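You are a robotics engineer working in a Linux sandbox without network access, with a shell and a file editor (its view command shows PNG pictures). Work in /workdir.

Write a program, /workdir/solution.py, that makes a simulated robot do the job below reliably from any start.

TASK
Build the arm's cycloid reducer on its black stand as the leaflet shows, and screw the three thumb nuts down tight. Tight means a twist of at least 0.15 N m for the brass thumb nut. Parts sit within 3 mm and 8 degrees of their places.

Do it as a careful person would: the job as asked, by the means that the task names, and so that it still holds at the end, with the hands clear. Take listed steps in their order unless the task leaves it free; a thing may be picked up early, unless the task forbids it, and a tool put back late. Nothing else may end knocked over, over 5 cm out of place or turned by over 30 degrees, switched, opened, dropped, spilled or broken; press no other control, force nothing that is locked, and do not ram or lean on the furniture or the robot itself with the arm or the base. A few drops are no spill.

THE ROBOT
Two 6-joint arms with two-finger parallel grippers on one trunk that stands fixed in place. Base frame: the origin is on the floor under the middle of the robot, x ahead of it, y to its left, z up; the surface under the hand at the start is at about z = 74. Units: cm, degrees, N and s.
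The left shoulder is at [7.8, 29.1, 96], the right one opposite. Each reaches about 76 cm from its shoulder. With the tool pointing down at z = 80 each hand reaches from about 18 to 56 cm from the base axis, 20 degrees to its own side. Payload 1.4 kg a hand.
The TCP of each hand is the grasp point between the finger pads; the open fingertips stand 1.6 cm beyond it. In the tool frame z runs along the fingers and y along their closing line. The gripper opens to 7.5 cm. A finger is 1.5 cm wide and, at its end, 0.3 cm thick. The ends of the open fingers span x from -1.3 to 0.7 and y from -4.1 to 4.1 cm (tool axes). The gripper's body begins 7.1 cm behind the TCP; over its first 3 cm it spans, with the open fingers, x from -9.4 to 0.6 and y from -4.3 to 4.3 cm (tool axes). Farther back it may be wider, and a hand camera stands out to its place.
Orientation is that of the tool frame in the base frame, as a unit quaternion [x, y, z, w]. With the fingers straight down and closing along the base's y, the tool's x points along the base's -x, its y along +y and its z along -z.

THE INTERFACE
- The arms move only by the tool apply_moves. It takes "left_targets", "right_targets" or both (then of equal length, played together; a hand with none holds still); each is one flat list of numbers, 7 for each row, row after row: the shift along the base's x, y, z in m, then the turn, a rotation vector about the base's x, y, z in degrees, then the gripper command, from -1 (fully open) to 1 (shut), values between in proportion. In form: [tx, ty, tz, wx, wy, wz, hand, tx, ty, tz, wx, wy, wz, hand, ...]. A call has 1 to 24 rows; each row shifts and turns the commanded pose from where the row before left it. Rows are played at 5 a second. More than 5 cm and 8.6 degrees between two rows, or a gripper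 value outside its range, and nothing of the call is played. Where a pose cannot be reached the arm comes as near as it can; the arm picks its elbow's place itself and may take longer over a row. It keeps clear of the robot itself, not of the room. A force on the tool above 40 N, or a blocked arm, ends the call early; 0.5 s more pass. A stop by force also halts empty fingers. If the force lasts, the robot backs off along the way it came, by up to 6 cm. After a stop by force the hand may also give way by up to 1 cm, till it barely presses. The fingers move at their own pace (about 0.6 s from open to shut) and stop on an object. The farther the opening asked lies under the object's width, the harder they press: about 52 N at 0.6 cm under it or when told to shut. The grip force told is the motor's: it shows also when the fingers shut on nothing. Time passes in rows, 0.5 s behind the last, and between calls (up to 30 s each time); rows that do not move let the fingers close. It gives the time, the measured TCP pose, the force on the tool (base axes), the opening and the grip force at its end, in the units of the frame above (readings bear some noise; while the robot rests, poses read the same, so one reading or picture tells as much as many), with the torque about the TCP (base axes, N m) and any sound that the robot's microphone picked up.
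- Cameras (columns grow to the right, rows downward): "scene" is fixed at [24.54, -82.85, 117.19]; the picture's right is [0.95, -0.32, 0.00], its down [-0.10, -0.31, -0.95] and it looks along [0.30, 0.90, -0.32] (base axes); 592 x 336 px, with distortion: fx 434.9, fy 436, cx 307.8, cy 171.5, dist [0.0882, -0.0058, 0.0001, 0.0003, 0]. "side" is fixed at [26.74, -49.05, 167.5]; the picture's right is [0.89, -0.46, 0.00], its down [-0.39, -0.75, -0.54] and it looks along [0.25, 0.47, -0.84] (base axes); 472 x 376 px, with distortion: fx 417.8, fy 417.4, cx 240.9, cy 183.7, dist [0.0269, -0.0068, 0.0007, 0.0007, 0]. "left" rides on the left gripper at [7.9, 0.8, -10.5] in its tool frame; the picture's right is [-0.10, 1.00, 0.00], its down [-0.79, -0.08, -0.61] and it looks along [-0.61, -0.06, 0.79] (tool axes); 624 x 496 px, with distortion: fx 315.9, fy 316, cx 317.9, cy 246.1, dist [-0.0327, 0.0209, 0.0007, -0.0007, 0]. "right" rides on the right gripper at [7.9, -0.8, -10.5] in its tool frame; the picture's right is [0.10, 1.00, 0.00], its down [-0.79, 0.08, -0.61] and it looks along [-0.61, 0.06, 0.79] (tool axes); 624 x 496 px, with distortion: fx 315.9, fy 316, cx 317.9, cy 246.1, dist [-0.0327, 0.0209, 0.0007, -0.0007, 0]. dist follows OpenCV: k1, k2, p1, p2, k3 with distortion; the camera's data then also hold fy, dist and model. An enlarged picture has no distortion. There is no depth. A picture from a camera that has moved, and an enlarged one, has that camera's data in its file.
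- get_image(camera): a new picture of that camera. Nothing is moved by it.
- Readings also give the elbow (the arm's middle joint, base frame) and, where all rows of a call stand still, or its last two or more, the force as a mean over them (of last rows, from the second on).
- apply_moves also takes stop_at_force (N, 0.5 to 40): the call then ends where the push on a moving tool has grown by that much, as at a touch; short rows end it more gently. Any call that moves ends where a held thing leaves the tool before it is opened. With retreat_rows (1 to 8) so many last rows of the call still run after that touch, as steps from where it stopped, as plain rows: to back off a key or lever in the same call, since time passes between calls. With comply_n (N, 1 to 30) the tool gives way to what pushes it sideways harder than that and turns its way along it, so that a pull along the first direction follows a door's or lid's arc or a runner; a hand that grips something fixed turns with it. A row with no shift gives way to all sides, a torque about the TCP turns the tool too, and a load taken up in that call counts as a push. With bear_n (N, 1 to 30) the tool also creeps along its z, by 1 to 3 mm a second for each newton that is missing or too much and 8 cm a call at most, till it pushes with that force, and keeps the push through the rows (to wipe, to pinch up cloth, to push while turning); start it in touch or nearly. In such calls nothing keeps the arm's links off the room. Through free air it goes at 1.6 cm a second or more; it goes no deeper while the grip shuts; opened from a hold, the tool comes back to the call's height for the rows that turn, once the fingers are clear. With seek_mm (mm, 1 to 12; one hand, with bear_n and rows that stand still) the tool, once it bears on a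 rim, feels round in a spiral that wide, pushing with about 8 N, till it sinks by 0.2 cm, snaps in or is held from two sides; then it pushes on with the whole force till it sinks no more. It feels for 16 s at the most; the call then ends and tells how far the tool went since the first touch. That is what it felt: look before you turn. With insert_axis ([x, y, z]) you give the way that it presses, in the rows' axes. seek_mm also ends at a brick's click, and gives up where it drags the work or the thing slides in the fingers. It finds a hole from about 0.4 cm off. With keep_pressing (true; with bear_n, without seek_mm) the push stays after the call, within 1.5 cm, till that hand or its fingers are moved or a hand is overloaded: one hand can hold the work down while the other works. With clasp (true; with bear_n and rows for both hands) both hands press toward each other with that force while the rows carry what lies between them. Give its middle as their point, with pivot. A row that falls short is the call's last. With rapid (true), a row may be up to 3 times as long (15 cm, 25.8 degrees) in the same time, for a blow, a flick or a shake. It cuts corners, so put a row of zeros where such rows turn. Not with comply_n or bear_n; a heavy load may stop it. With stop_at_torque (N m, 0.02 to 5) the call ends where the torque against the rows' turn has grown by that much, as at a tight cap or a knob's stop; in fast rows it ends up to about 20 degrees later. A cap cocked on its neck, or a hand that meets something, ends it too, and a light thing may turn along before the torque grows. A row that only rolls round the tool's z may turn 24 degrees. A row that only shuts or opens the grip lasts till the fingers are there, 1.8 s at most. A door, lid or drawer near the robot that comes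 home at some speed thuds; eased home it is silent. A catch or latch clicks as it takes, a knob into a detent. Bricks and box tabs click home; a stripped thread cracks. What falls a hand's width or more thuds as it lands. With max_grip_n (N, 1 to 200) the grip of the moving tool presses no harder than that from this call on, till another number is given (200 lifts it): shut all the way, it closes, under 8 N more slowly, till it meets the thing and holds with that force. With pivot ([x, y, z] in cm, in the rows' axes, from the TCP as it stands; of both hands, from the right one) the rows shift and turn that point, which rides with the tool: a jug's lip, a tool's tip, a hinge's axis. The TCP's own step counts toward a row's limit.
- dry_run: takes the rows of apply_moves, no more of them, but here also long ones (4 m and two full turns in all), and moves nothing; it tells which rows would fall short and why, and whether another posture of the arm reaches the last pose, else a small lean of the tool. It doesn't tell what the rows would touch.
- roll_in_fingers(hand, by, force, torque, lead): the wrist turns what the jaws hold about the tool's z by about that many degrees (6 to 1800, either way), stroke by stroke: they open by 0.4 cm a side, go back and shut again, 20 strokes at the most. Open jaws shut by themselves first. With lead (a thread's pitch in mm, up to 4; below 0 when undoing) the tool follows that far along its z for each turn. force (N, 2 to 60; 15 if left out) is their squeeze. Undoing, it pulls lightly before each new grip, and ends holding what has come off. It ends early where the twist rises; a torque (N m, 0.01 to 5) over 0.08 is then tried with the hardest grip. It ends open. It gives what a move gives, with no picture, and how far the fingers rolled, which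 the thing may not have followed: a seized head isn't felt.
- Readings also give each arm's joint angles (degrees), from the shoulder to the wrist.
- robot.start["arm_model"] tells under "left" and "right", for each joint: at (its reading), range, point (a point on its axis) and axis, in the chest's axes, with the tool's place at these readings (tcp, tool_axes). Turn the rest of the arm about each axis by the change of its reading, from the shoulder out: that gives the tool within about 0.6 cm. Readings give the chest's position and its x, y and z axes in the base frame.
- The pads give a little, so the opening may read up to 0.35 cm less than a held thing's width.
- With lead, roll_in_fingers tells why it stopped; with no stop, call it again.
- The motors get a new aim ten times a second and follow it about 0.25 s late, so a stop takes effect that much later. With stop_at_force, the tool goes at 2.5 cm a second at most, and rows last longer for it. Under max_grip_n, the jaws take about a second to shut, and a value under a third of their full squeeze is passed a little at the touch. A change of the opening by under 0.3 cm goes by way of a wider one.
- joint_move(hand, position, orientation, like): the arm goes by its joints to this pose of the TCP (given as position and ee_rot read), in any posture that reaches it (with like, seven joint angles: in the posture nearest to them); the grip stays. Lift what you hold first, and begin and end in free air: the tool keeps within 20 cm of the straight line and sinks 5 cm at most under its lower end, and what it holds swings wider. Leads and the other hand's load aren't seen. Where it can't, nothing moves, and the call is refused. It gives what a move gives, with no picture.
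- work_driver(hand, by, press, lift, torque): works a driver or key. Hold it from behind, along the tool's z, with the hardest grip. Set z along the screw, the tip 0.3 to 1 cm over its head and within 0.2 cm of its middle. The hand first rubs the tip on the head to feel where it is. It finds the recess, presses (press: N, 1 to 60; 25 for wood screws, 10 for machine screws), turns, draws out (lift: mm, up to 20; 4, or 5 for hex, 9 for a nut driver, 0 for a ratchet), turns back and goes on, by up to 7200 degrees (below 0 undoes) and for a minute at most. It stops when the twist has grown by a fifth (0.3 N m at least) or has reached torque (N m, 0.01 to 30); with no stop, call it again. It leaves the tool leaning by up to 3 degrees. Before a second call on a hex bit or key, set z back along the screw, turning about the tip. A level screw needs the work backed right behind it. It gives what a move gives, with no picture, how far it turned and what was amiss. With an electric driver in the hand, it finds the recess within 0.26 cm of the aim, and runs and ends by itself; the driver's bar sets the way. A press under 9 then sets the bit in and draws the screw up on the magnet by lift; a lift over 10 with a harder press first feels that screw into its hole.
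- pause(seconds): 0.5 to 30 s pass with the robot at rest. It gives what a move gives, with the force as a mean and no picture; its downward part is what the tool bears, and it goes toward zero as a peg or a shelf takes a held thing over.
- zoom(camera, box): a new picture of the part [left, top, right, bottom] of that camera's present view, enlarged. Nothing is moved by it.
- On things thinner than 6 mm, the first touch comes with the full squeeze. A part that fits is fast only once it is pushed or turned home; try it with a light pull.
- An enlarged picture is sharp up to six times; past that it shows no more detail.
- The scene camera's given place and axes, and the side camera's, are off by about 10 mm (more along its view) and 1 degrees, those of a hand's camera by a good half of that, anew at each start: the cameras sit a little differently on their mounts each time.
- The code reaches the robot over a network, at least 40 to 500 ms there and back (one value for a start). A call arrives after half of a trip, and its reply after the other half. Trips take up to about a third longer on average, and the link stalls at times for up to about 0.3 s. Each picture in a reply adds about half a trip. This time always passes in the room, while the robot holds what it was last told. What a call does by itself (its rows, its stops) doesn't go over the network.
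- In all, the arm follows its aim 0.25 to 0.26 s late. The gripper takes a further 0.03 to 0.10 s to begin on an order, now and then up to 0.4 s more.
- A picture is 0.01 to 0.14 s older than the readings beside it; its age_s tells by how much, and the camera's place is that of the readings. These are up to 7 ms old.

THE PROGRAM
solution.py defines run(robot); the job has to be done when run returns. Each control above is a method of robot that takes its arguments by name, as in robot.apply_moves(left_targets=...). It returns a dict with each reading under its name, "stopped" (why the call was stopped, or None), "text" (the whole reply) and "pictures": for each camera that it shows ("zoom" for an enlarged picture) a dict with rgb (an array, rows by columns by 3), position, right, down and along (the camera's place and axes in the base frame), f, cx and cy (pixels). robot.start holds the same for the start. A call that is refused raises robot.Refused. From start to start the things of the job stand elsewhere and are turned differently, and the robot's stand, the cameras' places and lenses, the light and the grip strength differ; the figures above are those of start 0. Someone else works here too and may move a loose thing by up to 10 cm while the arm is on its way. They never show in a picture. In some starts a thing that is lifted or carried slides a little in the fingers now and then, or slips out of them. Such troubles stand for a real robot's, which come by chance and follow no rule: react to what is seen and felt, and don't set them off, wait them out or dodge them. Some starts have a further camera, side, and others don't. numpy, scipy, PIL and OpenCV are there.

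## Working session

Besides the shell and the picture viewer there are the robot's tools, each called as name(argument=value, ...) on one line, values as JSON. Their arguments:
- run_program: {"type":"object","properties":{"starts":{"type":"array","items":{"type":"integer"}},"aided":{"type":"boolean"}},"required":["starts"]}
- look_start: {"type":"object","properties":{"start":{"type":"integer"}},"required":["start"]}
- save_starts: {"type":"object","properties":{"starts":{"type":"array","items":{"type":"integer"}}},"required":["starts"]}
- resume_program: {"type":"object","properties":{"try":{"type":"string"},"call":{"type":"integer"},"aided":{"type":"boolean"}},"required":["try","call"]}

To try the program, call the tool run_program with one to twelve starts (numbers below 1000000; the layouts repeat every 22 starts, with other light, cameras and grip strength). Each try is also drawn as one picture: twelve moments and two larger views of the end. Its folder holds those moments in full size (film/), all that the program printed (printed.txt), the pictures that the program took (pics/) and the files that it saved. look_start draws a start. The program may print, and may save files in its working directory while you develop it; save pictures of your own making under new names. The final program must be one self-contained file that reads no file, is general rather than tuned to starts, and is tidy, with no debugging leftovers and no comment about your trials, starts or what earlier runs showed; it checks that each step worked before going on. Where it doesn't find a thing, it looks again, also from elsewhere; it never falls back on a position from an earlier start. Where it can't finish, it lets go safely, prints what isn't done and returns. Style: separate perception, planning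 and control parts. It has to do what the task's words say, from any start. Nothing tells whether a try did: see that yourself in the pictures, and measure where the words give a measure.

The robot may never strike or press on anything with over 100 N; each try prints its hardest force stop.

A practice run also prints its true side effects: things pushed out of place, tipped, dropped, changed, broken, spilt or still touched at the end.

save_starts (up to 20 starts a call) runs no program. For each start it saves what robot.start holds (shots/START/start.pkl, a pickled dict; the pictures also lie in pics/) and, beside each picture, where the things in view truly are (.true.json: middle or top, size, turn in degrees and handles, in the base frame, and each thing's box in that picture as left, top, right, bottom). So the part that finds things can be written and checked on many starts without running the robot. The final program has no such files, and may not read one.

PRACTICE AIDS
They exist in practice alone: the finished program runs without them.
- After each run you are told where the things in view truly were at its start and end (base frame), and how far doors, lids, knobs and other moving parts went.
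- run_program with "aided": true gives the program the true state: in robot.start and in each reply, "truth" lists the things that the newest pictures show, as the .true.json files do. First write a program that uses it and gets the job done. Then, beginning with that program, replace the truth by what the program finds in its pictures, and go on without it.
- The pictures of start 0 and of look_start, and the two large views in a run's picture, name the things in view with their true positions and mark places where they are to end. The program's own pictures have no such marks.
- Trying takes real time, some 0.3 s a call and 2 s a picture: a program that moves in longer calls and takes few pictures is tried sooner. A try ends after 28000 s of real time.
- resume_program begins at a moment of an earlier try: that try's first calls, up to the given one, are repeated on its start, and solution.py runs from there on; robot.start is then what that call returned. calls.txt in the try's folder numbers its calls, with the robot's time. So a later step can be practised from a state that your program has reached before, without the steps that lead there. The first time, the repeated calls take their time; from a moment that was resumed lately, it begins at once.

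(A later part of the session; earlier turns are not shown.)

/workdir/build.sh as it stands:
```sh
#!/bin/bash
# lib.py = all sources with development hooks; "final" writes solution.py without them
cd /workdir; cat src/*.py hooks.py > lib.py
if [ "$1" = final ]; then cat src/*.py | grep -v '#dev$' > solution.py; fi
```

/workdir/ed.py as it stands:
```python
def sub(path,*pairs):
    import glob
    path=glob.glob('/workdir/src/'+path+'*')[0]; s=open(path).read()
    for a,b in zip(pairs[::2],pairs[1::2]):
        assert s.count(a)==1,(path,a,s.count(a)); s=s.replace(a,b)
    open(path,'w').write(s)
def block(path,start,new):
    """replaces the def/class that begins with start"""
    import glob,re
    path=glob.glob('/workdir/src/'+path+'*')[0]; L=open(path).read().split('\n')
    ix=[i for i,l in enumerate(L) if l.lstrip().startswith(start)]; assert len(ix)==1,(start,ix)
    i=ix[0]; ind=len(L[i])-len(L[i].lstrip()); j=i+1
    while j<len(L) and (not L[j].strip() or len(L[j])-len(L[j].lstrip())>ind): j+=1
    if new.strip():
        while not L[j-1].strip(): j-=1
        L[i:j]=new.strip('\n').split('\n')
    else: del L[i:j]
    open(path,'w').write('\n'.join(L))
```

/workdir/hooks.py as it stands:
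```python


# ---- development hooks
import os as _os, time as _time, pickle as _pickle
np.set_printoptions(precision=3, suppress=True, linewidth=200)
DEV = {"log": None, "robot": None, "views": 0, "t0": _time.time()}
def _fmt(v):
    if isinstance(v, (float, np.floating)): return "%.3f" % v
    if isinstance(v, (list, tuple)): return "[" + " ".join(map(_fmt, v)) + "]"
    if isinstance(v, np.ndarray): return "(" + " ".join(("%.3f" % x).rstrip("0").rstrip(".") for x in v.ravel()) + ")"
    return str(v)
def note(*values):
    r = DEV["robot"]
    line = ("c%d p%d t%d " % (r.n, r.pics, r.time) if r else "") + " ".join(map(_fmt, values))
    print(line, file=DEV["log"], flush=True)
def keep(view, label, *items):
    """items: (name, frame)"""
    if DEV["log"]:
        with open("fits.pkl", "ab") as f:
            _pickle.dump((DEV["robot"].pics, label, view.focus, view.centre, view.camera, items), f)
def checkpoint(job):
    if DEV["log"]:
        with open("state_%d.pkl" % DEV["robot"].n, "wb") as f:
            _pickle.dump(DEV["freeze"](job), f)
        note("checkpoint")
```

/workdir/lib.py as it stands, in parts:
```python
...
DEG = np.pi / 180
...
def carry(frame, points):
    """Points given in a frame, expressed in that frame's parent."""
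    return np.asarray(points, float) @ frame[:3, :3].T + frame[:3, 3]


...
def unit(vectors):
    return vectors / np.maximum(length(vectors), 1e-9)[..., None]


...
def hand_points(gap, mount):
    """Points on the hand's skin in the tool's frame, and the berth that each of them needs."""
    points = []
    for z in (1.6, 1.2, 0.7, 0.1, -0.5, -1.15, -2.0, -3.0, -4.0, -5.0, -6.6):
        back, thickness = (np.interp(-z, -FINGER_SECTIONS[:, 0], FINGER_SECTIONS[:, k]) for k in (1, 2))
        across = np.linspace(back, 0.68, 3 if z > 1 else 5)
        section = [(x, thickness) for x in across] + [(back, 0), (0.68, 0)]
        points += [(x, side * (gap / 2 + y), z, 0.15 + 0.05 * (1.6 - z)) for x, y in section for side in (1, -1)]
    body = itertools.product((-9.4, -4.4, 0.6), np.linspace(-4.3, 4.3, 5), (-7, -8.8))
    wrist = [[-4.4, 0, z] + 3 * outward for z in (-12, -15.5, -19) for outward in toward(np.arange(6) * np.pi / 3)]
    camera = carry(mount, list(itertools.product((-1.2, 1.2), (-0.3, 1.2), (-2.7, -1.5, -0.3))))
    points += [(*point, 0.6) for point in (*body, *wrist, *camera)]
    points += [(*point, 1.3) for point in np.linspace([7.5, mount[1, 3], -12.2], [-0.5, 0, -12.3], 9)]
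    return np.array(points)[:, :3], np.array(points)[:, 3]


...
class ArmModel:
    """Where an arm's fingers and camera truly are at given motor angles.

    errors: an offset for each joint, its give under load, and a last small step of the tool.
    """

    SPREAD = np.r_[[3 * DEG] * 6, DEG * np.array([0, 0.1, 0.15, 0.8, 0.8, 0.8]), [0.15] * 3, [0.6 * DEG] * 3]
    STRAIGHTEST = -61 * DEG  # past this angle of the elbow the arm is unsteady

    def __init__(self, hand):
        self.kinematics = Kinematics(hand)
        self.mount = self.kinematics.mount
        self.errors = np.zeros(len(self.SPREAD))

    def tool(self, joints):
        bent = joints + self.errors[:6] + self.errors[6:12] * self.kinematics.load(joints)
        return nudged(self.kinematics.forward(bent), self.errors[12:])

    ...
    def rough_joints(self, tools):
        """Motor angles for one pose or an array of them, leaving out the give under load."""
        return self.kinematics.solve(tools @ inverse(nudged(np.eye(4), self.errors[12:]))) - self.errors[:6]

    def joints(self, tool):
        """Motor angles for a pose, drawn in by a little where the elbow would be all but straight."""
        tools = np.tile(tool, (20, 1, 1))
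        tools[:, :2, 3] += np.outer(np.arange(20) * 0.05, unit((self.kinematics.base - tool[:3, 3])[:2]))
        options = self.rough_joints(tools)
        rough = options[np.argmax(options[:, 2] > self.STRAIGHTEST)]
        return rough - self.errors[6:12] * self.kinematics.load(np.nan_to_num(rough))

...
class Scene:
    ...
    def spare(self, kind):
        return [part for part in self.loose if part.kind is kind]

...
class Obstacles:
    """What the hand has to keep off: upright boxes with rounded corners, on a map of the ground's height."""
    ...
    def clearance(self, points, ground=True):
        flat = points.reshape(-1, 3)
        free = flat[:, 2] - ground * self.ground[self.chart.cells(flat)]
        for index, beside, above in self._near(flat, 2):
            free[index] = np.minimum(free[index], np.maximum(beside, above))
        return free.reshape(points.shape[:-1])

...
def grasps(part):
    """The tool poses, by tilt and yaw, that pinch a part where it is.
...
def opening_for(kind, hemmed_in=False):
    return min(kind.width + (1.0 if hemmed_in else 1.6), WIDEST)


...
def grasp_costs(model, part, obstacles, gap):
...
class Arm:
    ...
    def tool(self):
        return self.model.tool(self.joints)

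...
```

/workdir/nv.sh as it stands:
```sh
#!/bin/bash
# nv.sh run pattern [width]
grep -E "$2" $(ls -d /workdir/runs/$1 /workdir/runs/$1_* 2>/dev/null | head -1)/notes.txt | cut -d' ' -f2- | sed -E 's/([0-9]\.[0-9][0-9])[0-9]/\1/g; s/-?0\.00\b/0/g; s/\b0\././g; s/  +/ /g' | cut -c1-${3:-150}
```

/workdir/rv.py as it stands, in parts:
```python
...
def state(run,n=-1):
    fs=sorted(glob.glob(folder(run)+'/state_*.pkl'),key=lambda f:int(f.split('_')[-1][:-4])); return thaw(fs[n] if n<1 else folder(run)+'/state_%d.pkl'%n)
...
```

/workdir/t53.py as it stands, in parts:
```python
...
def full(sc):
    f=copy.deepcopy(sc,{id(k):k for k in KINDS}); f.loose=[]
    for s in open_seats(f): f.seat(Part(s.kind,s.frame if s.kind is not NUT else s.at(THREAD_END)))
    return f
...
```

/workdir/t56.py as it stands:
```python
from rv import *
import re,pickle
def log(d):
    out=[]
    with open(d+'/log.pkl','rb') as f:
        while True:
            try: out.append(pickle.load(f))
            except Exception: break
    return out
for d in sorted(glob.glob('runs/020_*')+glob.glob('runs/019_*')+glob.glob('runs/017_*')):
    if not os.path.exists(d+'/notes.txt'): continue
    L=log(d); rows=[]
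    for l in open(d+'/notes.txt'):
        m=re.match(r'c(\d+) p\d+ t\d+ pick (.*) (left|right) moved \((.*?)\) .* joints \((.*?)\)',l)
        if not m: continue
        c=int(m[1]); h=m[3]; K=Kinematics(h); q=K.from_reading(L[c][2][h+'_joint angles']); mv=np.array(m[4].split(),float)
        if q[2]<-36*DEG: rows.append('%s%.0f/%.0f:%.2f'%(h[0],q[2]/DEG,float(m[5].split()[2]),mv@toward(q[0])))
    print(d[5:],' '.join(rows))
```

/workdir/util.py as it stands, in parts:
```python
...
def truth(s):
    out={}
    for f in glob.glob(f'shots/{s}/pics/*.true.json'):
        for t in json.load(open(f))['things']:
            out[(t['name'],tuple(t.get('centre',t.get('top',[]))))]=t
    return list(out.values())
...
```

```bash
cd /workdir && sed -i 's/q=K.from_reading(L\[c\]\[2\]/c=max(i for i in range(c+1) if h+"_joint angles" in L[i][2]); q=K.from_reading(L[c][2]/' t56.py && python t56.py
```

```text
017_start0 r-58/-55:0.02 r-53/-53:-0.04
017_start1 l-47/-48:0.53 l-36/-34:-0.02
017_start12 l-39/-38:0.61
017_start14 l-37/-35:0.32
017_start16 r-41/-39:0.31 r-42/-40:0.28 l-61/-56:0.57 l-45/-45:0.33 l-47/-45:-0.94
017_start19 r-36/-36:-0.53 l-52/-45:0.14 r-51/-49:0.08 l-43/-44:1.93 l-64/-69:0.12 l-43/-44:0.72
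017_start20 
017_start4 l-43/-40:0.07 r-40/-37:-0.08 r-40/-38:0.01 r-46/-42:-0.02 l-48/-48:0.08
017_start6 r-47/-44:0.36 r-37/-34:0.06 r-36/-34:0.15
017_start7 
017_start8 
017_start9 l-60/-62:-0.36 l-66/-68:0.35 l-61/-62:-0.68 l-70/-68:0.19 l-58/-59:0.52 l-67/-69:-0.56 l-57/-62:-0.10 l-56/-60:-0.41 l-59/-60:0.33
019_start14 
019_start21 l-50/-51:0.03 l-49/-53:0.01 l-49/-53:-0.08 l-51/-54:-0.06
019_start8 
019_start9 l-39/-40:-0.91 l-39/-40:-0.85 l-38/-39:-1.04
020_start23 r-44/-42:0.13 l-46/-45:0.33
020_start27 r-38/-36:-0.09
020_start28 r-40/-38:0.14 r-52/-48:0.86
020_start29 l-37/-35:-0.09 l-43/-41:-0.15 l-41/-39:-0.20
020_start31 r-44/-47:0.27 l-59/-61:0.03 r-53/-53:0.14
020_start32 r-45/-45:0.49
020_start33 r-44/-43:-0.04 r-63/-46:-0.01 l-44/-42:0.23 l-36/-36:0.05 l-38/-37:0.10
020_start35 r-38/-37:0.55 l-52/-51:-0.15 l-51/-49:-0.12 l-45/-42:0.18
020_start37 l-40/-39:-0.02 r-50/-46:0.24 r-45/-45:0.03 r-57/-54:0.25
020_start39 l-46/-43:0.00 r-48/-45:0.38 r-37/-35:0.08
020_start40 r-43/-43:0.06 r-40/-38:1.14 r-45/-42:0.00 r-61/-61:0.47 r-53/-58:-0.11 r-53/-58:-0.08 r-53/-58:-0.10 r-53/-58:-0.13 r-53/-57:-0.06 r-52/-58:-0.07 r-53/-58:-0.10 r-54/-58:-0.10 r-54/-58:-0.07 r-53/-57:-0.09 r-53/-58:-0.07 r-56/-60:-0.00 r-55/-61:-0.03 r-56/-60:-0.07 r-54/-59:-0.05 r-55/-59:-0.05 r-54/-59:-0.07 r-55/-56:-0.02
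020_start43 l-52/-51:0.16 r-62/-57:0.31 r-49/-51:0.18 l-50/-50:0.16 l-51/-51:0.00 l-53/-51:-0.03 l-50/-51:-0.03 l-52/-50:-0.00 l-51/-50:0.02 l-50/-50:-0.02 l-50/-50:-0.01
```

```bash
cd /workdir && cat > t57.py <<'E'
from rv import *
for run,h,w in [('017_start0','right','.02@58'),('020_start33','right','0@63'),('020_start31','left','0@59'),('017_start9','left','0@60'),('017_start19','left','.12@64'),('020_start35','left','-.15@52'),('020_start37','right','.25@57'),('020_start43','right','.31@62'),('020_start40','right','.47@61'),('017_start16','left','.57@61'),('017_start1','left','.53@47'),('020_start28','right','.86@52')]:
    try:
        m=state(run,0).arms[h].model; print(run,h,w,(m.errors[:12]/DEG).round(1),m.errors[12:15].round(2))
    except Exception as e: print(run,e)
E
python t57.py; ls runs | tail -22; cat runs/027*/notes.txt | head -50 | cut -c1-220
```

```text
017_start0 right .02@58 [-0.6 -1.   0.8 -1.1  0.6 -0.5  0.   0.   0.   0.1 -0.4 -0. ] [0.09 0.02 0.05]
020_start33 right 0@63 [-1.3 -0.2  0.5  0.6  1.8 -0.4 -0.   0.  -0.   0.3 -0.5 -0. ] [0.23 0.02 0.06]
020_start31 left 0@59 [ 0.2 -0.5 -0.  -0.2  2.2 -2.5  0.   0.   0.1  0.2 -0.3 -0. ] [ 0.14 -0.15  0.05]
017_start9 left 0@60 [ 0.  -0.5  0.  -0.2  2.1 -2.5  0.   0.   0.   0.3 -0.1  0. ] [ 0.15 -0.1   0.03]
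017_start19 left .12@64 [ 1.1 -0.7  0.3  0.6 -0.2  0.7 -0.   0.   0.   0.1 -0.2 -0. ] [0.11 0.01 0.11]
020_start35 left -.15@52 [ 0.4 -0.8  0.6  0.7  0.5 -2.6 -0.   0.  -0.  -0.1  0.1  0. ] [ 0.09 -0.05  0.07]
020_start37 right .25@57 [ 0.7 -1.2  0.6 -3.6 -1.9  2.4 -0.   0.   0.   0.  -0.5 -0. ] [0.07 0.02 0.  ]
020_start43 right .31@62 [ 0.2 -0.5 -0.2 -3.1 -0.   2.4 -0.   0.  -0.  -0.1  0.1  0. ] [ 0.11 -0.06  0.02]
020_start40 right .47@61 [-2.3 -0.7  0.9  1.7  0.3 -2.4 -0.   0.  -0.   0.1 -0.1 -0. ] [0.17 0.   0.06]
017_start16 left .57@61 [-0.6 -0.8  0.3 -2.7  1.9 -0.3 -0.   0.  -0.   0.1 -0.1  0. ] [ 0.14 -0.07 -0.02]
017_start1 left .53@47 [-0.7 -1.1  1.   0.4  0.2  0.9 -0.   0.   0.  -0.1 -0.  -0. ] [ 0.08 -0.08  0.07]
020_start28 right .86@52 [ 1.9 -1.4  0.2 -5.4 -0.   1.4  0.   0.1 -0.   0.2  0.2 -0. ] [ 0.15  0.05 -0.07]
019_start21
019_start8
019_start9
020_start23
020_start27
020_start28
020_start29
020_start31
020_start32
020_start33
020_start35
020_start37
020_start39
020_start40
020_start43
021_start28
022_start0
023_start0
024_start28
025_start28
026_start28
027_start28
c349 p2 t641 start (76.424 -62.492 43.091) [[(-4.054 -1.741 -0.072) 0]] 0.172 (7.817 0.16 -1.2)
c351 p3 t647 wait (76.378 -62.41 43.094) [[(-4.033 -1.738 -0.068) 0]] 0.202 (7.89 -0.11 -1.51)
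c353 p4 t648 steady (76.417 -62.373 43.629) [[(-4.1 -1.712 -0.086) 1]] 0.783 (5.8 0.463 -0.3)
c354 p4 t651   glide right 8 miss (-0.025 -0.36 -1.473 -0.087 -0.012 -0.016) (-0.575 -0.194 -1.386) F (-3.3 -1.1 -3)
c355 p5 t651 at -56 (67.86 -54.527 40.587) [[(-3.139 -1.787 0.386) 4]] 2.986 (-3.477 0.084 -3)
c357 p6 t656    wait (67.447 -54.518 40.11) [[(-3.321 -1.79 -0.082) 4]] 3.862 (-7.7 -0.045 -2.81)
c358 p6 t658   glide right 4 miss (-0.02 -0.92 0.39 -0.503 0.008 -0.001) (-0.186 -0.053 -0.852) F (-1.3 0 -2.2)
c359 p7 t658 at -50 (65.42 -50.39 38.003) [[(-3.04 -1.77 -0.021) 4]] 3.876 (-1.223 0.441 -2.2)
c361 p8 t664    wait (65.433 -50.5 38.077) [[(-2.958 -1.81 -0.063) 4]] 3.898 (-1.468 -0.151 -2.16)
c362 p8 t666   glide right 6 miss (0.015 -0.808 -0.029 -0.626 0.003 0.023) (-0.341 -0.156 -1.021) F (12.5 4.7 -1)
c363 p9 t666 at -42 (61.308 -41.971 34.126) [[(-2.539 -1.679 0.168) 4]] 3.468 (13.353 0.191 -1)
c365 p10 t672    wait (61.157 -42.051 34.067) [[(-2.631 -1.643 0.034) 4]] 3.758 (4.636 0.068 -1.16)
c366 p10 t674   glide right 7 miss (-0.118 -0.511 -0.029 -0.715 -0.009 -0.003) (-0.38 -0.014 -0.708) F (6.3 2.3 -0.5)
c367 p11 t674 at -30 (55.011 -29.971 28.215) [[(-2.432 -1.786 0.009) 3]] 3.714 (6.707 0.016 -0.5)
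c369 p12 t680    wait (54.967 -29.909 28.196) [[(-2.384 -1.716 -0) 3]] 3.715 (6.832 -0.287 -0.84)
c370 p12 t682   glide right 7 miss (0.146 -0.52 0.209 -1.082 -0.001 0.104) (-0.302 -0.301 -0.658) F (-8.9 -2.7 -1.5)
c371 p13 t682 at -42 (61.02 -42.209 34.582) [[(-2.714 -1.464 0.002) 3]] 3.541 (-9.29 0.451 -1.5)
c373 p14 t687    wait (61.063 -42.314 34.601) [[(-2.683 -1.57 -0.018) 3]] 3.583 (-8.041 0.288 -1.04)
c374 p14 t690   glide right 5 miss (-0.101 -0.387 0.03 -1.193 -0.017 0.016) (-0.49 -0.071 -0.662) F (-6.8 -2.7 -0.6)
c375 p15 t690 at -48 (63.887 -48.03 37.693) [[(-2.835 -1.839 0.024) 3]] 3.371 (-7.313 -0.224 -0.6)
c377 p16 t695    wait (63.898 -48.057 37.658) [[(-2.857 -1.851 0.011) 3]] 3.420 (-6.551 -0.233 -0.84)
c378 p16 t698   glide right 4 miss (0.141 -0.933 1.415 -1.322 0.017 0.009) (-0.056 -0.199 -0.372) F (9.9 4 0.2)
c379 p17 t698 at -52 (66.433 -53.415 39.822) [[(-3.534 -1.627 -0.725) 3]] 4.064 (10.669 0.436 0.2)
c381 p18 t703    wait (66.347 -52.214 39.553) [[(-3.091 -1.617 -0.065) 3]] 3.224 (-6.196 0.309 -1.13)
c382 p18 t705   glide right 4 miss (-0.14 -2.1 2.6 -2.603 -0.014 -0.021) (-0.433 0.003 -1.148) F (6.5 2.4 0.4)
c383 p19 t705 at -55 (69.1 -57.6 42.603) [[(-3.254 -1.917 -0.142) 3]] 2.799 (6.929 0.039 0.4)
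c385 p20 t710    wait (69.096 -57.52 42.574) [[(-3.33 -1.898 -0.1) 3]] 2.753 (6.519 -0.388 0.38)
c386 p20 t712   glide right 4 miss (0.121 -0.402 0.87 -0.942 0.002 0.004) (-0.055 -0.17 -0.075) F (2.8 1 -0.6)
c387 p21 t712 at -58 (68.902 -58.87 42.442) [[(-3.616 -1.618 -0.17) 4]] 4.419 (2.973 -0.001 -0.6)
c389 p22 t718    wait (68.873 -58.883 42.444) [[(-3.532 -1.616 -0.211) 4]] 4.459 (2.977 0.339 -1.17)
c390 p22 t719   glide right 3 miss (-0.098 -2.695 2.782 -3.428 0.003 0.084) (-0.793 -0.206 -1.869) F (9 3.2 -0.2)
c391 p23 t719 at -61 (72.695 -63.782 46.428) [[(-3.231 -1.856 0.683) 3]] 1.557 (9.552 -0.054 -0.2)
c393 p24 t725    wait (72.613 -63.162 45.949) [[(-4.07 -1.881 -0.204) 1]] 1.500 (8.522 -0.141 -0.46)
c394 p24 t727   glide right 5 miss (0.096 -2.192 3.3 -2.806 0.096 -0.403) (-0.299 -0.231 -0.861) F (10.4 2.9 -1.2)
c395 p25 t727 at -64 (73.692 -67.3 47.306) [[(-3.908 -1.679 0.936) 5]] 3.192 (10.769 -0.776 -1.2)
c397 p26 t732    wait (73.104 -66.78 46.528) [[(-4.829 -1.757 -0.461) 4]] 4.033 (8.337 0.234 -1.09)
c398 p26 t734   glide right 3 miss (-0.14 -2.157 3.291 -2.551 -0.097 -0.094) (-0.357 0.067 -0.781) F (7.7 2.4 -2.3)
c399 p27 t734 at -67 (75.157 -70.291 48.551) [[(-4.736 -1.962 0.255) 5]] 3.470 (8.057 -0.37 -2.3)
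c401 p28 t739    wait (75.059 -69.782 47.98) [[(-5.542 -1.939 -0.548) 3]] 3.628 (6.649 -0.149 -2.07)
c401 p28 t739 real 127.135 cpu 0.742 MB 106
```

```bash
cd /workdir && python - <<'E'
from ed import *
sub('25','(*point, 1.3) for point in np.linspace([7.5','(*point, 1.0) for point in np.linspace([7.5')
sub('34','STRAIGHTEST = -61 * DEG','STRAIGHTEST = -57 * DEG',
'''        tools = np.tile(tool, (20, 1, 1))
        tools[:, :2, 3] += np.outer(np.arange(20) * 0.05, unit((self.kinematics.base - tool[:3, 3])[:2]))
        options = self.rough_joints(tools)
        rough = options[np.argmax(options[:, 2] > self.STRAIGHTEST)]
''','''        tools = np.tile(tool, (30, 1, 1))
        tools[:, :2, 3] += np.outer(np.arange(30) * 0.05, unit((self.kinematics.base - tool[:3, 3])[:2]))
        options = self.rough_joints(tools)
        rough = next(iter(options[options[:, 2] > self.STRAIGHTEST]), np.full(6, np.nan))
''')
E
./build.sh; time python t53.py 019_start14 019_start8 019_start21 019_start9 020_start40 020_start32 017_start20 017_start12 020_start28
```

```text
== 019_start14 [58.  -0.1] -1
   brass thumb nut [71.   3.6] full 85.3 bare 85.3h | push 45.3 end 1.7 left [1.4 7.9] [-20.  84. -59.  15.   8.  -6.] spare [-0.9 -0.9  0.9] [ 1. -6. -7.]
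   white spacer [76.5  5.9] full inf bare inf | push 145.3 end 189.7 left [-2.5 -5.4] [-10.  99. -70.  -8. -13. -85.] spare [-0.4 -0.7 -1.1] [  8.   2. -10.]
== 019_start8 [53.2 -9.4] -1
   output flange [74.3 -8. ] full 8.9 bare 8.9h
   brass thumb nut [65.  -7.8] full 60.0 bare 32.4h | push 29.4 end 4.8 right [ 2.1 -5.6] [ 19.  77. -55.  32.   1.  -4.] spare [-0.6 -0.2  0.7] [ 1.  6. -5.]
== 019_start21 [55.   1.4] 0
   brass thumb nut [75.2  5.4] full 78.0 bare 78.0h | push 14.0 end 17.6 left [ 1.6 11.9] [-25.  90. -58. -10.  16.  42.] spare [0.  0.7 0.7] [  2.   0. -12.]
   small red bearing [69.1  7.2] full 20.7 bare 20.7h | push 9.0 end 1.2 left [0.1 4. ] [-21.  83. -62.  30.  12. -14.] spare [0.  0.1 0.4] [ 1. -4. -7.]
   bronze roller [70.9 -0.3] full 40.3 bare 40.3h | push 10.8 end 3.3 right [ 1.3 -3.8] [ 23.  84. -58.  11.  -4.  -6.] spare [-0.1 -0.1  0.2] [ 1.  4. -9.]
   bronze roller [65.4  7.1] full 33.5 bare 33.5h | push 41.2 end 3.1 left [1.9 0.7] [-11.  78. -45.  17. -49.  55.] spare [-0.9 -0.5  0.1] [-2. -5. -3.]
== 019_start9 [53.8 -8.5] 0
   lobed disc [72.6  1.3] full 62.2 bare 62.2h | push 6.6 end 3.0 right [-1.3  3.8] [ 19.  89. -55.  -9.  -1.  77.] spare [0.2 0.2 0.2] [ 1. -6. -5.]
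   white spacer [ 74.2 -11.8] full 10.7 bare 10.7h | push 2.5 end 2.6 right [ 0.2 -4. ] [ 20.  80. -41. -11. -16. -42.] spare [0.2 0.9 1. ] [  4.  -0. -12.]
== 020_start40 [53.6 -6. ] -3
   brass thumb nut [71.9 -2.7] full 83.4 bare 83.4h | push 5.4 end 2.6 right [  2.2 -11.8] [ 32.  86. -55.  -8. -18. -61.] spare [0.  0.5 0.8] [-4.  4. -9.]
== 020_start32 [48.8  7.5] 2
   small red bearing [59.3 11.7] full 42.3 bare 19.0 | push 3.5 end 0.3 left [0.1 6. ] [-20.  71. -46.  43.   8. -17.] spare [0.  0.2 0.3] [ 1. -6. -5.]
== 017_start20 [47.5  7.5] 2
   bronze roller [57.9  2.7] full 63.8 bare 61.4 | push 22.3 end 4.1 left [ 0.8 12. ] [-28.  79. -64.  50.   6. -20.] spare [-0.2 -0.1  0.4] [ 1. -6. -4.]
== 017_start12 [47.3  7.4] 2
   bronze roller [58.6  6.6] full 23.9 bare 8.1
== 020_start28 [ 47.5 -21.4] -43
   cover [ 78.  -16.6] full 62.1 bare 62.1h
real	2m10.395s
user	2m9.768s
sys	0m0.178s
```

```bash
cd /workdir && cat lay.py | head -50; python - <<'E'
import cv2,numpy as np,glob
ims=[]
for n in (8,14,18,20,21,12):
    f=glob.glob(f'/workdir/shots/{n}/pics/*side.png') or glob.glob(f'/workdir/shots/{n}/pics/*scene.png')
    im=cv2.imread(f[0]); im=cv2.resize(im,(500,380)); cv2.putText(im,str(n),(5,20),0,.7,(255,0,255),2); ims.append(im)
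cv2.imwrite('/workdir/v/a.png',np.vstack([np.hstack(ims[:3]),np.hstack(ims[3:])]))
E
```

```text
"""layouts for offline planning"""
from rv import *
import lib
ST={5:(48.3,6),10:(48.3,6.2),11:(52.9,1.1),13:(48.2,6.1),15:(48.4,5.9),17:(48.2,6.3),18:(52.7,-3.9),21:(53.4,1.2)}
NU={5:[(62.5,-6.7),(36.5,11.7),(22.2,-25)],10:[(35,5.5),(33.7,-15.7),(27.5,-9.5)],11:[(68.7,15),(70,5.2),(56,-30.7)],13:[(53.2,-31),(45.5,-32),(27,-5.7)],15:[(58,-15.7),(50.7,-16),(28.5,-3)],17:[(68.2,13),(31.2,-8.5)],18:[(71.7,.2),(55,-25),(35.5,-21.7)],21:[(74,5),(55.5,-18.5),(25.7,-8.7)],14:[(70.7,3.9)],8:[(64.9,-7.7)]}
SP={11:[(68.2,-3.2)],9:[(74,-11.7)],10:[(70.7,-23)],21:[(69.5,-26)],17:[(67,-3.2),(63.5,-10.7)],13:[(67,-8.2)]}
def layout(s):
    sc=Scene(); sc.ground[:]=74; sc.bare[:]=(sc.chart.places[...,0]>20)&(sc.chart.places[...,0]<74)
    extra=[(NUT,p) for p in NU.get(s,[])]+[(SPACER,p) for p in SP.get(s,[])]
    if s in ST: sc.stand=upright((*ST[s],80.2))
    else:
        o=state(('014_start%d' if s in(2,3) else '017_start%d')%s,0).scene; sc.stand=o.stand; extra+=[(p.kind,p.foot[:2]) for p in o.loose if p.kind in(NUT,SPACER)]
        if s not in (1,9,7): sc.ground=o.ground
    sc.set_gear(-np.pi/2)
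    for t in truth(s):
        k=[k for k in KINDS if k.name in t['name'] or k is COVER and 'cover' in t['name']]
        if not k: continue
        k=k[0]; c=np.array(t['centre'],float)
        f=upright(c,t['yaw']*DEG)@(pose(turn(EY*np.pi/2),-EX*k.height/2) if t['tilt']>45 else upright(-EZ*k.height/2))
        if all(length(p.centre-c)>1 for p in sc.loose): sc.loose.append(Part(k,f,1))
    for k,p in extra:
        if all(length(q.foot[:2]-p)>2.5 for q in sc.loose) and sc.missing(k)>0: sc.loose.append(Part(k,upright((*p,74)),1))
    return sc
MODELS={h:ArmModel(h) for h in HANDS}
def review(s,limit=6):
    sc=layout(s); out=[]
    while open_seats(sc):
        seat=open_seats(sc)[0]; n=seat.kind.name.split()[-1][:4]
        if sc.spare(seat.kind):
            p=plan_carry(MODELS,sc,sc.spare(seat.kind),seat); sc.loose.remove(p.part); at='(%.0f,%.0f)'%tuple(p.part.foot[:2])
            if not p.hand: out.append(n+at+' NONE')
            elif p.cost>limit or p.push is not None: out.append('%s%s %s%s %.1f t%.0f e%.0f'%(n,at,p.hand[0],'R'*(p.spot is not None)+'D'*(p.push is not None),p.cost,np.arccos(-p.grasp[2,2])/DEG,MODELS[p.hand].rough_joints(p.grasp)[2]/DEG))
        else: out.append(n+'?')
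        sc.seat(Part(seat.kind,seat.frame))
    print(s,' | '.join(out),flush=True)
if __name__=='__main__':
    lib.note=lambda *a:None
    for s in map(int,sys.argv[1:]): review(s)
```

View /workdir/v/a.png

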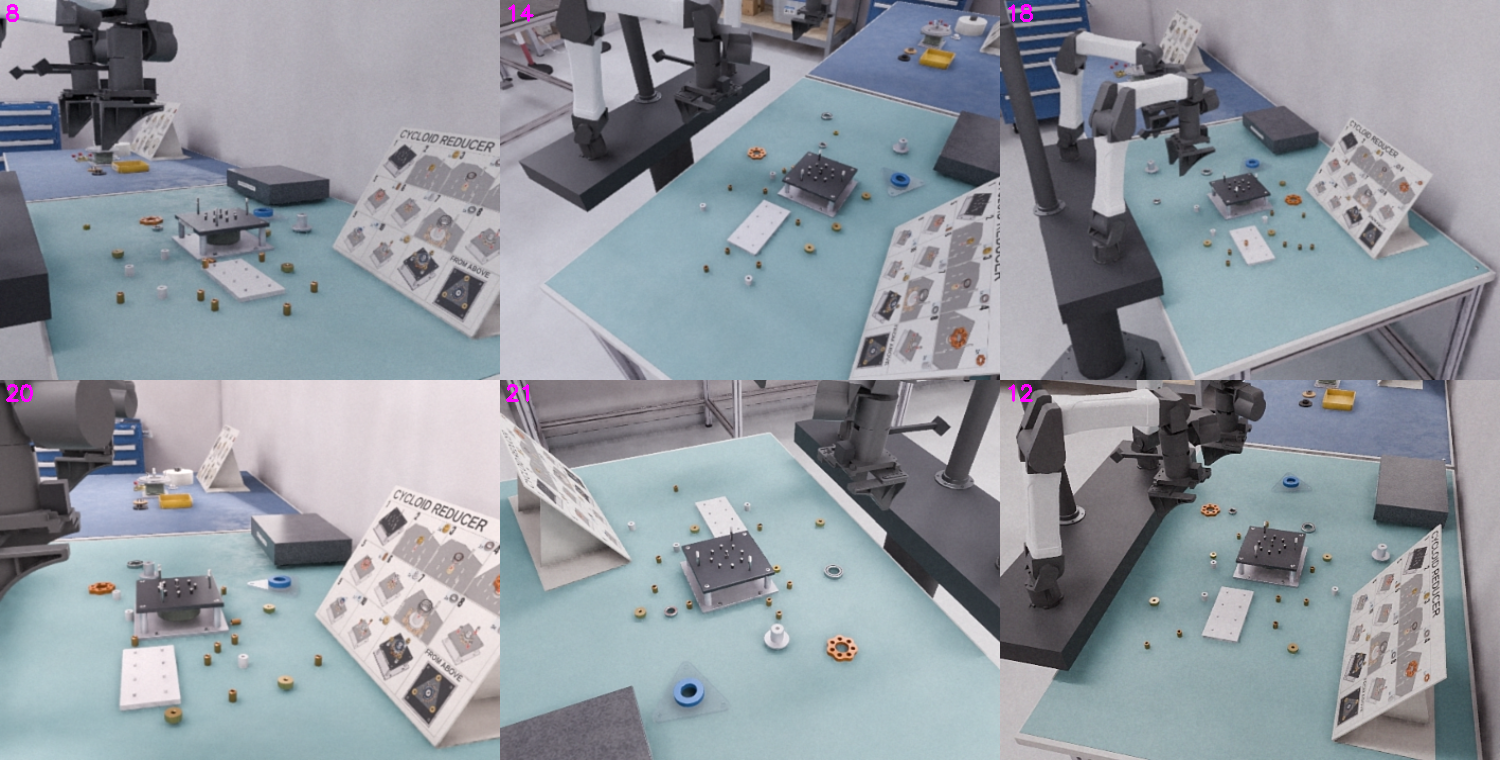

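```bash
cd /workdir && cat > t58.py <<'E'
from rv import *
from t53 import full
def why(m,tool,ob,gap):
    P,b=hand_points(gap,m.mount); cl=ob.clearance(carry(tool,P))-b; i=cl.argmin()
    return 'q %s spare %.2f at %s world %s'%((m.rough_joints(tool)/DEG).round(),cl[i],P[i].round(1),carry(tool,P[i]).round(1))
if __name__=='__main__':
  for run,kind in (('020_start28',COVER),('017_start6',COVER),('019_start8',FLANGE),('020_start28',FLANGE),('017_start0',COVER)):
    job=state(run,0); sc=job.scene; p=sc.spare(kind)[0]; p.hemmed_in=False; ob=Obstacles(sc,p); print(run,p.foot,p.yaw/DEG,[t['centre'] for t in truth(int(run.split('start')[1])%22) if kind.name in t['name']],sc.stand[:3,3])
    for h,a in job.arms.items():
        c=grasp_costs(a.model,p,ob,opening_for(kind)); T=grasps(p)
        for i in range(len(TILTS)):
            if c[i].min()<150: j=c[i].argmin(); print(' ',h,round(TILTS[i]/DEG),round(c[i,j],1),why(a.model,T[i,j],ob,opening_for(kind)))
E
python t58.py
```

```text
020_start28 [ 78.018 -16.626  74.   ] 16.704603325675183 [[77.3, -19.1, 75.0]] [ 47.537 -21.409  80.198]
  right 60 64.5 q [  8.  92. -70.  14.   2.  -3.] spare -0.94 at [ 10.4  -0.3 -11.7] world [ 61.8 -20.5  73.7]
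  right 62 70.7 q [  8.  87. -59.   6.   2.  -3.] spare -1.51 at [ 10.4  -0.3 -11.7] world [ 61.9 -20.5  73.1]
  right 64 89.2 q [  8.  85. -53.  -0.   2.  -2.] spare -2.08 at [ 10.4  -0.3 -11.7] world [ 62.1 -20.4  72.5]
  right 66 111.1 q [  8.  84. -49.  -5.   2.  -2.] spare -2.65 at [ 10.4  -0.3 -11.7] world [ 62.2 -20.4  72. ]
  right 68 133.4 q [  8.  84. -45. -10.   2.  -2.] spare -3.21 at [ 10.4  -0.3 -11.7] world [ 62.4 -20.4  71.4]
017_start6 [ 76.777 -16.657  75.   ] 17.397974215753166 [[77.3, -19.1, 75.0]] [ 47.708 -21.11   80.198]
  right 56 27.2 q [  8.  88. -67.  19.   3.  -3.] spare 0.80 at [ 10.    0.6 -12.4] world [ 60.1 -19.9  76.4]
  right 58 5.9 q [  8.  83. -56.  11.   3.  -3.] spare 0.29 at [ 10.    0.6 -12.4] world [ 60.  -19.9  75.9]
  right 60 4.2 q [  6.  83. -53.   8.  12.  -8.] spare 0.70 at [ 10.    0.6 -12.4] world [ 60.8 -22.4  75.3]
  right 62 3.0 q [  6.  81. -48.   2.  12.  -8.] spare 0.12 at [ 10.    0.6 -12.4] world [ 60.8 -22.3  74.7]
  right 64 21.1 q [  8.  79. -41.  -5.   3.  -3.] spare -0.47 at [ 10.    0.6 -12.4] world [ 60.3 -19.9  74.1]
  right 66 44.3 q [  8.  78. -38.  -9.   3.  -3.] spare -1.05 at [ 10.    0.6 -12.4] world [ 60.4 -19.8  73.6]
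  right 68 69.4 q [  8.  78. -36. -14.   3.  -3.] spare -1.62 at [ 10.    0.6 -12.4] world [ 60.5 -19.8  73. ]
019_start8 [74.332 -8.037 74.   ] 10.103065769224944 [[74.7, -7.5, 76.1]] [53.209 -9.362 80.199]
  right 58 72.5 q [ 16.  85. -64.  12.  14. -11.] spare -1.30 at [  8.6   0.4 -13.5] world [ 59.5 -16.6  78.4]
  right 60 58.4 q [ 16.  82. -55.   4.  14. -11.] spare -1.31 at [  9.8   0.3 -12.6] world [ 59.8 -16.6  76.3]
  right 62 11.6 q [ 14.  85. -60.   6.  23. -16.] spare 0.16 at [  9.8   0.3 -12.6] world [ 61.3 -18.7  75.8]
  right 64 21.9 q [ 13.  83. -54.  -0.  24. -15.] spare -0.43 at [  9.8   0.3 -12.6] world [ 61.3 -18.6  75.2]
  right 66 28.6 q [ 13.  81. -49.  -5.  25. -14.] spare -0.63 at [  9.8   0.3 -12.6] world [ 61.4 -18.5  74.6]
  right 68 39.8 q [ 13.  80. -46. -10.  25. -13.] spare -0.91 at [ 10.5   0.2 -13.5] world [ 60.7 -19.2  73.7]
020_start28 [65.01  -5.724 74.   ] -14.384832456515467 [[63.9, -8.4, 76.1]] [ 47.537 -21.409  80.198]
  left 50 5.5 q [-34.  78. -54.  15.   2.  -4.] spare 2.23 at [0.7 2.3 1.6] world [66.1 -3.6 76.4]
  left 52 2.3 q [-34.  75. -47.   9.   3.  -4.] spare 2.43 at [0.7 2.3 1.6] world [66.  -3.6 76.6]
  left 54 1.8 q [-34.  73. -41.   4.   3.  -4.] spare 2.63 at [0.7 2.3 1.6] world [66.  -3.6 76.8]
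  left 56 1.6 q [-34.  71. -36.  -1.   3.  -4.] spare 2.59 at [ 10.4  -0.3 -13.2] world [49.   2.1 77.2]
  left 58 1.6 q [-34.  69. -32.  -6.   3.  -4.] spare 1.07 at [ 10.4  -0.3 -13.2] world [49.   2.1 76.8]
  left 60 1.7 q [-34.  69. -29. -10.   3.  -3.] spare 1.03 at [ 10.4  -0.3 -13.2] world [49.1  2.1 76.2]
  left 62 1.9 q [-34.  68. -26. -15.   3.  -3.] spare 0.94 at [ 10.4  -0.3 -13.2] world [49.1  2.1 75.5]
  left 64 2.0 q [-34.  68. -24. -19.   3.  -3.] spare 0.32 at [ 10.4  -0.3 -13.2] world [49.2  2.  74.9]
  left 66 13.8 q [-34.  68. -21. -23.   3.  -3.] spare -0.29 at [ 10.4  -0.3 -13.2] world [49.3  2.  74.3]
  left 68 38.3 q [-34.  68. -20. -27.   3.  -3.] spare -0.90 at [ 10.4  -0.3 -13.2] world [49.5  1.9 73.7]
  right 36 13.4 q [ 20.  77. -56.  39.   1.  -3.] spare 0.47 at [  9.4  -2.6 -10.8] world [ 52.8 -14.1  81.1]
  right 38 2.3 q [ 20.  73. -48.  33.   1.  -3.] spare 0.00 at [ 10.4  -0.3 -11.7] world [ 50.5 -12.6  80.7]
  right 40 1.6 q [ 22.  72. -45.  30. -11.  12.] spare 0.92 at [ 10.1  -2.7 -11.8] world [ 49.5 -10.3  80.3]
  right 42 1.1 q [ 23.  70. -39.  25. -12.  12.] spare 0.84 at [ 10.1  -2.7 -11.8] world [ 49.4 -10.4  79.8]
  right 44 0.9 q [ 23.  68. -34.  20. -12.  11.] spare 0.78 at [ 10.1  -2.7 -11.8] world [ 49.3 -10.4  79.2]
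  right 46 0.9 q [ 23.  67. -30.  15. -13.  11.] spare 0.73 at [ 10.1  -2.7 -11.8] world [ 49.3 -10.4  78.7]
  right 48 1.0 q [ 23.  65. -26.  10. -13.  11.] spare 0.69 at [ 10.1  -2.7 -11.8] world [ 49.2 -10.4  78.1]
  right 50 1.1 q [ 23.  64. -22.   6. -14.  10.] spare 0.64 at [ 10.1  -2.7 -11.8] world [ 49.1 -10.4  77.7]
  right 52 1.3 q [ 24.  63. -19.   2. -14.  10.] spare 0.59 at [ 10.1  -2.7 -11.8] world [ 49.1 -10.4  77.4]
  right 54 1.4 q [ 24.  62. -16.  -2. -15.  10.] spare 0.57 at [ 10.1  -2.7 -11.8] world [ 49.  -10.4  77. ]
  right 56 1.5 q [ 24.  61. -13.  -6. -16.   9.] spare 0.55 at [  8.9  -2.6 -12.7] world [ 48.9 -10.3  78.1]
  right 58 1.7 q [ 24.  60. -11. -10. -16.   9.] spare 0.52 at [  8.9  -2.6 -12.7] world [ 48.9 -10.3  77.7]
  right 60 1.8 q [ 24.  60.  -8. -14. -17.   8.] spare 0.07 at [ 10.1  -2.7 -11.8] world [ 49.1 -10.4  75.7]
  right 62 2.1 q [ 27.  62. -10. -14. -26.  14.] spare 0.29 at [ 10.4  -0.3 -11.7] world [48.6 -5.6 74.9]
  right 64 13.5 q [ 27.  62.  -8. -18. -27.  13.] spare -0.28 at [ 10.4  -0.3 -11.7] world [48.8 -5.6 74.3]
  right 66 36.2 q [ 25.  61.  -3. -26. -18.   7.] spare -0.85 at [ 10.4  -0.3 -11.7] world [49.1 -8.  73.8]
  right 68 58.8 q [ 25.  61.  -2. -30. -18.   6.] spare -1.41 at [ 10.4  -0.3 -11.7] world [49.2 -8.  73.2]
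017_start0 [73.487 17.805 74.   ] -5.129839389325842 [[72.4, 19.7, 75.0]] [48.968  5.802 80.198]
  left 48 9.3 q [ -9.  82. -58.  21.  -2.  -1.] spare 0.83 at [0.7 3.7 1.6] world [74.1 21.5 75. ]
  left 50 2.5 q [ -9.  79. -50.  14.  -2.  -1.] spare 0.91 at [0.7 3.7 1.6] world [74.  21.5 75.1]
  left 52 1.8 q [ -9.  76. -43.   8.  -2.  -1.] spare 0.99 at [0.7 3.7 1.6] world [74.  21.5 75.1]
  left 54 1.6 q [ -9.  74. -38.   3.  -2.  -1.] spare 1.07 at [0.7 3.7 1.6] world [73.9 21.5 75.2]
  left 56 1.5 q [ -9.  73. -34.  -2.  -2.  -1.] spare 0.97 at [  9.7  -0.2 -12.3] world [56.9 20.3 75.6]
  left 58 1.6 q [ -9.  72. -30.  -7.  -2.  -1.] spare 0.47 at [  9.7  -0.2 -12.3] world [56.8 20.3 75.1]
  left 60 6.1 q [ -9.  71. -27. -11.  -2.  -1.] spare -0.11 at [  9.7  -0.2 -12.3] world [56.9 20.3 74.5]
  left 62 29.4 q [ -9.  71. -25. -16.  -2.  -1.] spare -0.69 at [  9.7  -0.2 -12.3] world [57.  20.3 73.9]
  left 64 54.6 q [ -9.  71. -22. -20.  -2.  -1.] spare -1.26 at [  9.7  -0.2 -12.3] world [57.1 20.3 73.3]
  left 66 77.7 q [ -9.  71. -20. -24.  -2.  -1.] spare -1.84 at [  9.7  -0.2 -12.3] world [57.2 20.3 72.8]
  left 68 100.7 q [ -9.  71. -19. -28.  -2.  -1.] spare -2.41 at [  9.7  -0.2 -12.3] world [57.3 20.2 72.2]
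```

```bash
cd /workdir && ls runs | grep -E '^01[89]' ; grep -n -A22 'def drag' runs/019_start9/lib_used.txt | cut -c1-170; grep -n -A26 'def plan_drag' runs/019_start9/lib_used.txt | cut -c1-170; ./nv.sh 019_start9 'drag|pick|press' 200 | tail -22; sed -n '/def plan_drag/,/^def hover/p' src_017/40_plan.py | head -30
```

```text
018_start10
018_start14
018_start18
018_start21
018_start8
018_start9
019_start14
019_start21
019_start8
019_start9
2010:    def drag(self, arm, part, tool, pull):
2011-        """Draws a part along the table under the shut fingertips, and has it looked for anew."""
2012-        arm.reach(shifted(tool, 0.5 * EZ))
2013-        arm.press(part.centre, shifted(tool, -0.1 * EZ), 2)
2014-        self.scene.loose.remove(part)
2015-        self.scene.forget(part.foot + pull / 2, 9)
2016-        arm.press(part.centre, shifted(arm.tool, pull), 2.5, throughout=True)
2017-        keep(arm.look(part.centre + pull, 4), "dragged", ("fingers0", arm.tool))  #dev
2018-        arm.move(shifted(arm.tool, 3.5 * EZ))
2019-
2020-    def pick(self, arm, part, seen, grasp):
2021-        self.take(arm, seen, grasp)
2022-        self.scene.loose.remove(part)
2023-        arm.move(shifted(arm.tool, 2.5 * EZ))
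2024-        self.scout.inspect_load(arm)
2025-
2026-    def take(self, arm, part, grasp):
2027-        kind = part.kind
2028-        if not arm.reach(grasp):
2029-            raise Setback("the fingers do not get down to the " + kind.name)
2030-        held = inverse(arm.tool) @ part.frame
2031-        arm.grip(kind.width - SQUEEZE)
2032-        note("gripped", arm.gap, held[:3, 3])  #dev
1330:def plan_drag(models, scene, part):
1331-    """How the shut fingertips, pressing on a part that cannot be pinched, best draw it to where it can be."""
1332-    def touching(axes, point):
1333-        lowest = TIP_CORNERS[(axes[:, 2] @ TIP_CORNERS.T).argmin(1)]
1334-        return poses_of(axes, point - np.einsum("nij,nj->ni", axes, lowest))
1335-
1336-    kind, obstacles, options, handy = part.kind, Obstacles(scene, part), [Carry(np.inf, part)], {}
1337-    top = 2 * part.centre - part.foot
1338-    ahead = 0 if part.lying else np.mean(kind.face) * (1 if kind.face[1] > 2 else -1)
1339-    for hand, model in models.items():
1340-        axes = turn(EZ * heading(top - model.kinematics.base)) @ ROLLED_AXES
1341-        handy[hand] = axes[np.argsort(posture_costs(model, touching(axes, top), obstacles, 0))[:150]]
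1342-    for distance, direction in itertools.product((4, 8), toward(YAWS[::3])):
1343-        pull, rim = distance * direction, part.foot + kind.radius * toward(YAWS) + 0.5 * EZ
1344-        hindered = (obstacles.clearance(np.linspace(rim, rim + pull, 9)[1:]) < 0.2).any(1).mean()
1345-        moved = Part(kind, shifted(part.frame, pull))
1346-        onward = min(60, *(grasp_costs(model, moved, obstacles, opening_for(kind)).min() for model in models.values()))
1347-        for hand, model in models.items():
1348-            tools = touching(handy[hand], top + ahead * direction)
1349-            costs = sum(weight * posture_costs(model, upright(share * pull) @ tools, obstacles, 0)
1350-                        for share, weight in ((0, 0.5), (0.3, 0.2), (0.6, 0.15), (1, 0.15)))
1351-            cost = costs.min() + 0.3 * onward + 40 * hindered + 0.2 * distance
1352-            options.append(Carry(cost, part, hand, tools[costs.argmin()], pull=pull))
1353-    return min(options, key=lambda option: option.cost)
1354-
1355-
1356-def resting_spot(model, scene, tool, load):
p42 t185 plan drag lobed disc (72.62 1.26 74) 1.53 left (-3.12 2.49 0)
p43 t213 pick lobed disc left moved (-.95 .12 0) 0 joints (-24.74 76.90 -40.29 -7.49 -.80 25.75)
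p43 t220 press 2 miss (-.05 .15 -.03) F (-5.8 3.1 4.5) lag (.12 2.20 -.83 1.24 -.33 -.03)
p43 t223 press 2.50 miss (-.20 -.67 0) F (5.6 -5.1 -.5) lag (.72 .33 .85 2.31 .15 .02)
p45 t239 plan drag lobed disc (72.49 1.09 74) 1.52 left (-3.12 2.49 0)
p46 t269 pick lobed disc left moved (-.77 .35 0) 0 joints (-24.91 76.74 -39.93 -7.68 -.79 25.74)
p46 t275 press 2 miss (-.10 -.24 -.07) F (-2.4 1.3 3) lag (-.14 1.80 -.17 1.08 -.17 -.22)
p46 t277 press 2.50 miss (-.15 -.58 -.04) F (5.9 -3.9 -.5) lag (.64 .23 1.27 1.67 .12 -.12)
p48 t294 plan drag lobed disc (72.39 1.16 74) 1.47 left (-3.12 2.49 0)
p49 t325 pick lobed disc left moved (-.98 .36 0) 0 joints (-24.9 76.34 -39.08 -8.13 -.79 25.74)
p49 t331 press 2 miss (-.04 -.09 -.02) F (-5.4 2.9 3.9) lag (-.20 1.88 -.25 1.09 .39 .22)
p49 t333 press 2.50 miss (-.11 -.63 -.03) F (6.8 -4.6 .6) lag (.63 .12 1.51 1.52 .24 -.10)
p51 t350 plan drag lobed disc (72.14 1.43 74) 1.39 left (-3.12 2.49 0)
p52 t384 pick lobed disc left moved (-.9 .34 0) 0 joints (-24.78 75.30 -36.89 -9.28 -.79 25.74)
p52 t389 press 2 miss (0 -.17 -.06) F (-8.4 3.6 4.9) lag (-.08 1.55 .31 .84 .07 0)
p52 t391 press 2.50 miss (-.21 -.59 -.06) F (6.7 -5.1 -.1) lag (.65 .28 1.14 1.64 .21 -.11)
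```

```bash
cd /workdir && python - <<'E'
from rv import *
for s in (20,21,14,8,12,10):
    print(s,[(t['name'],t['centre'],t.get('size'),t['yaw'],t['tilt']) for t in truth(s) if 'stand' in t['name'] or (t['centre'][0]>55 and abs(t['centre'][1]-3)<12)])
print({t['name'] for s in range(22) for t in truth(s)})
E
python rv.py 017_start20 scan 0.85; ./nv.sh 017_start20 'scan|plan|SETB|inspect' 170 | tail -20
```

```text
20 [('bronze roller', [57.3, -6.9, 74.9], [1.2, 1.2, 1.8], -4.0, 0), ('bronze roller', [58.9, 1.0, 74.6], [1.2, 1.2, 1.8], 91.0, 90)]
21 [('small red bearing', [67.9, 6.8, 74.5], [2.6, 2.6, 1.0], -19.0, 0), ('bronze roller', [69.3, -0.7, 74.9], [1.2, 1.2, 1.8], -144.0, 0), ('bronze roller', [63.9, 6.6, 74.9], [1.2, 1.2, 1.8], -89.0, 0)]
14 []
8 [('output flange', [74.7, -7.5, 76.1], [4.8, 4.8, 4.3], 140.0, 0), ('reducer cover', [70.9, 7.9, 75.0], [12.9, 11.5, 2.1], 92.0, 0)]
12 [('bronze roller', [59.7, 4.9, 74.9], [1.2, 1.2, 1.8], -180.0, 0), ('bronze roller', [60.0, -7.8, 74.9], [1.2, 1.2, 1.8], 129.0, 0), ('white spacer', [66.3, -2.2, 74.9], [1.6, 1.6, 1.9], -152.0, 0)]
10 [('eccentric cam', [67.1, 2.0, 74.5], [1.7, 1.7, 1.0], 131.0, 0), ('small red bearing', [59.1, 9.7, 74.5], [2.6, 2.6, 1.0], -108.0, 0), ('output flange', [68.4, 8.3, 76.1], [4.8, 4.8, 4.3], 13.0, 0)]
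{'white spacer', 'reducer cover', 'output flange', 'small red bearing', 'eccentric cam', 'lobed disc', 'large black bearing', 'bronze roller'}
p118 t607 inspect bronze roller .71 182 (39.45 -2.65 73.95) (-.10 -.05)
p133 t716 SETBACK the bronze roller does not go on
p133 t728 plan bronze roller [[right .81 False] [right 1.29 False] [right 6.67 False]] [[left 0] [right .69]]
p134 t732 inspect bronze roller .70 180 (45.31 -43.79 73.93) (.35 .77)
p153 t799 SETBACK the bronze roller does not go on
p153 t812 plan bronze roller [[right .87 False] [right 1.38 False] [right 6.68 False]] [[left 0] [right .74]]
p154 t815 inspect bronze roller .70 178 (45.33 -43.85 73.90) (.43 .74)
p173 t924 SETBACK the bronze roller does not go on
p173 t937 plan bronze roller [[right 1.54 False] [right 3.20 False] [right 7.18 False]] [[left .02] [right 1.40]]
p174 t940 inspect bronze roller .70 185 (45.32 -43.8 73.92) (.34 .7)
p194 t1039 SETBACK the bronze roller does not go on
p194 t1052 plan bronze roller [[right 2.01 False] [right 3.20 False] [right 7.52 False]] [[left .02] [right 1.76]]
p195 t1055 inspect bronze roller .67 178 (45.44 -43.66 73.95) (.36 .79)
p215 t1143 SETBACK the bronze roller does not go on
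p215 t1156 plan bronze roller [[right 2.15 False] [right 4.16 False] [right 7.63 False]] [[left .07] [right 1.77]]
p216 t1159 inspect bronze roller .68 178 (45.38 -43.63 73.93) (.40 .77)
p234 t1227 SETBACK the bronze roller does not go on
p234 t1244 plan bronze roller [[right 2.65 False] [right 4.88 False] [right 7.63 False]] [[left .07] [right 2.40]]
p235 t1247 inspect bronze roller .70 185 (45.25 -43.84 73.92) (.34 .71)
p252 t1308 SETBACK the bronze roller does not go on
```

View /workdir/v/a.png

```text
read_image /workdir/v/a.png failed: ret.returncode=1, ret.stderr=b'convert: the picture is 1590x5486 pixels; each side may be at most 4096\n'
```

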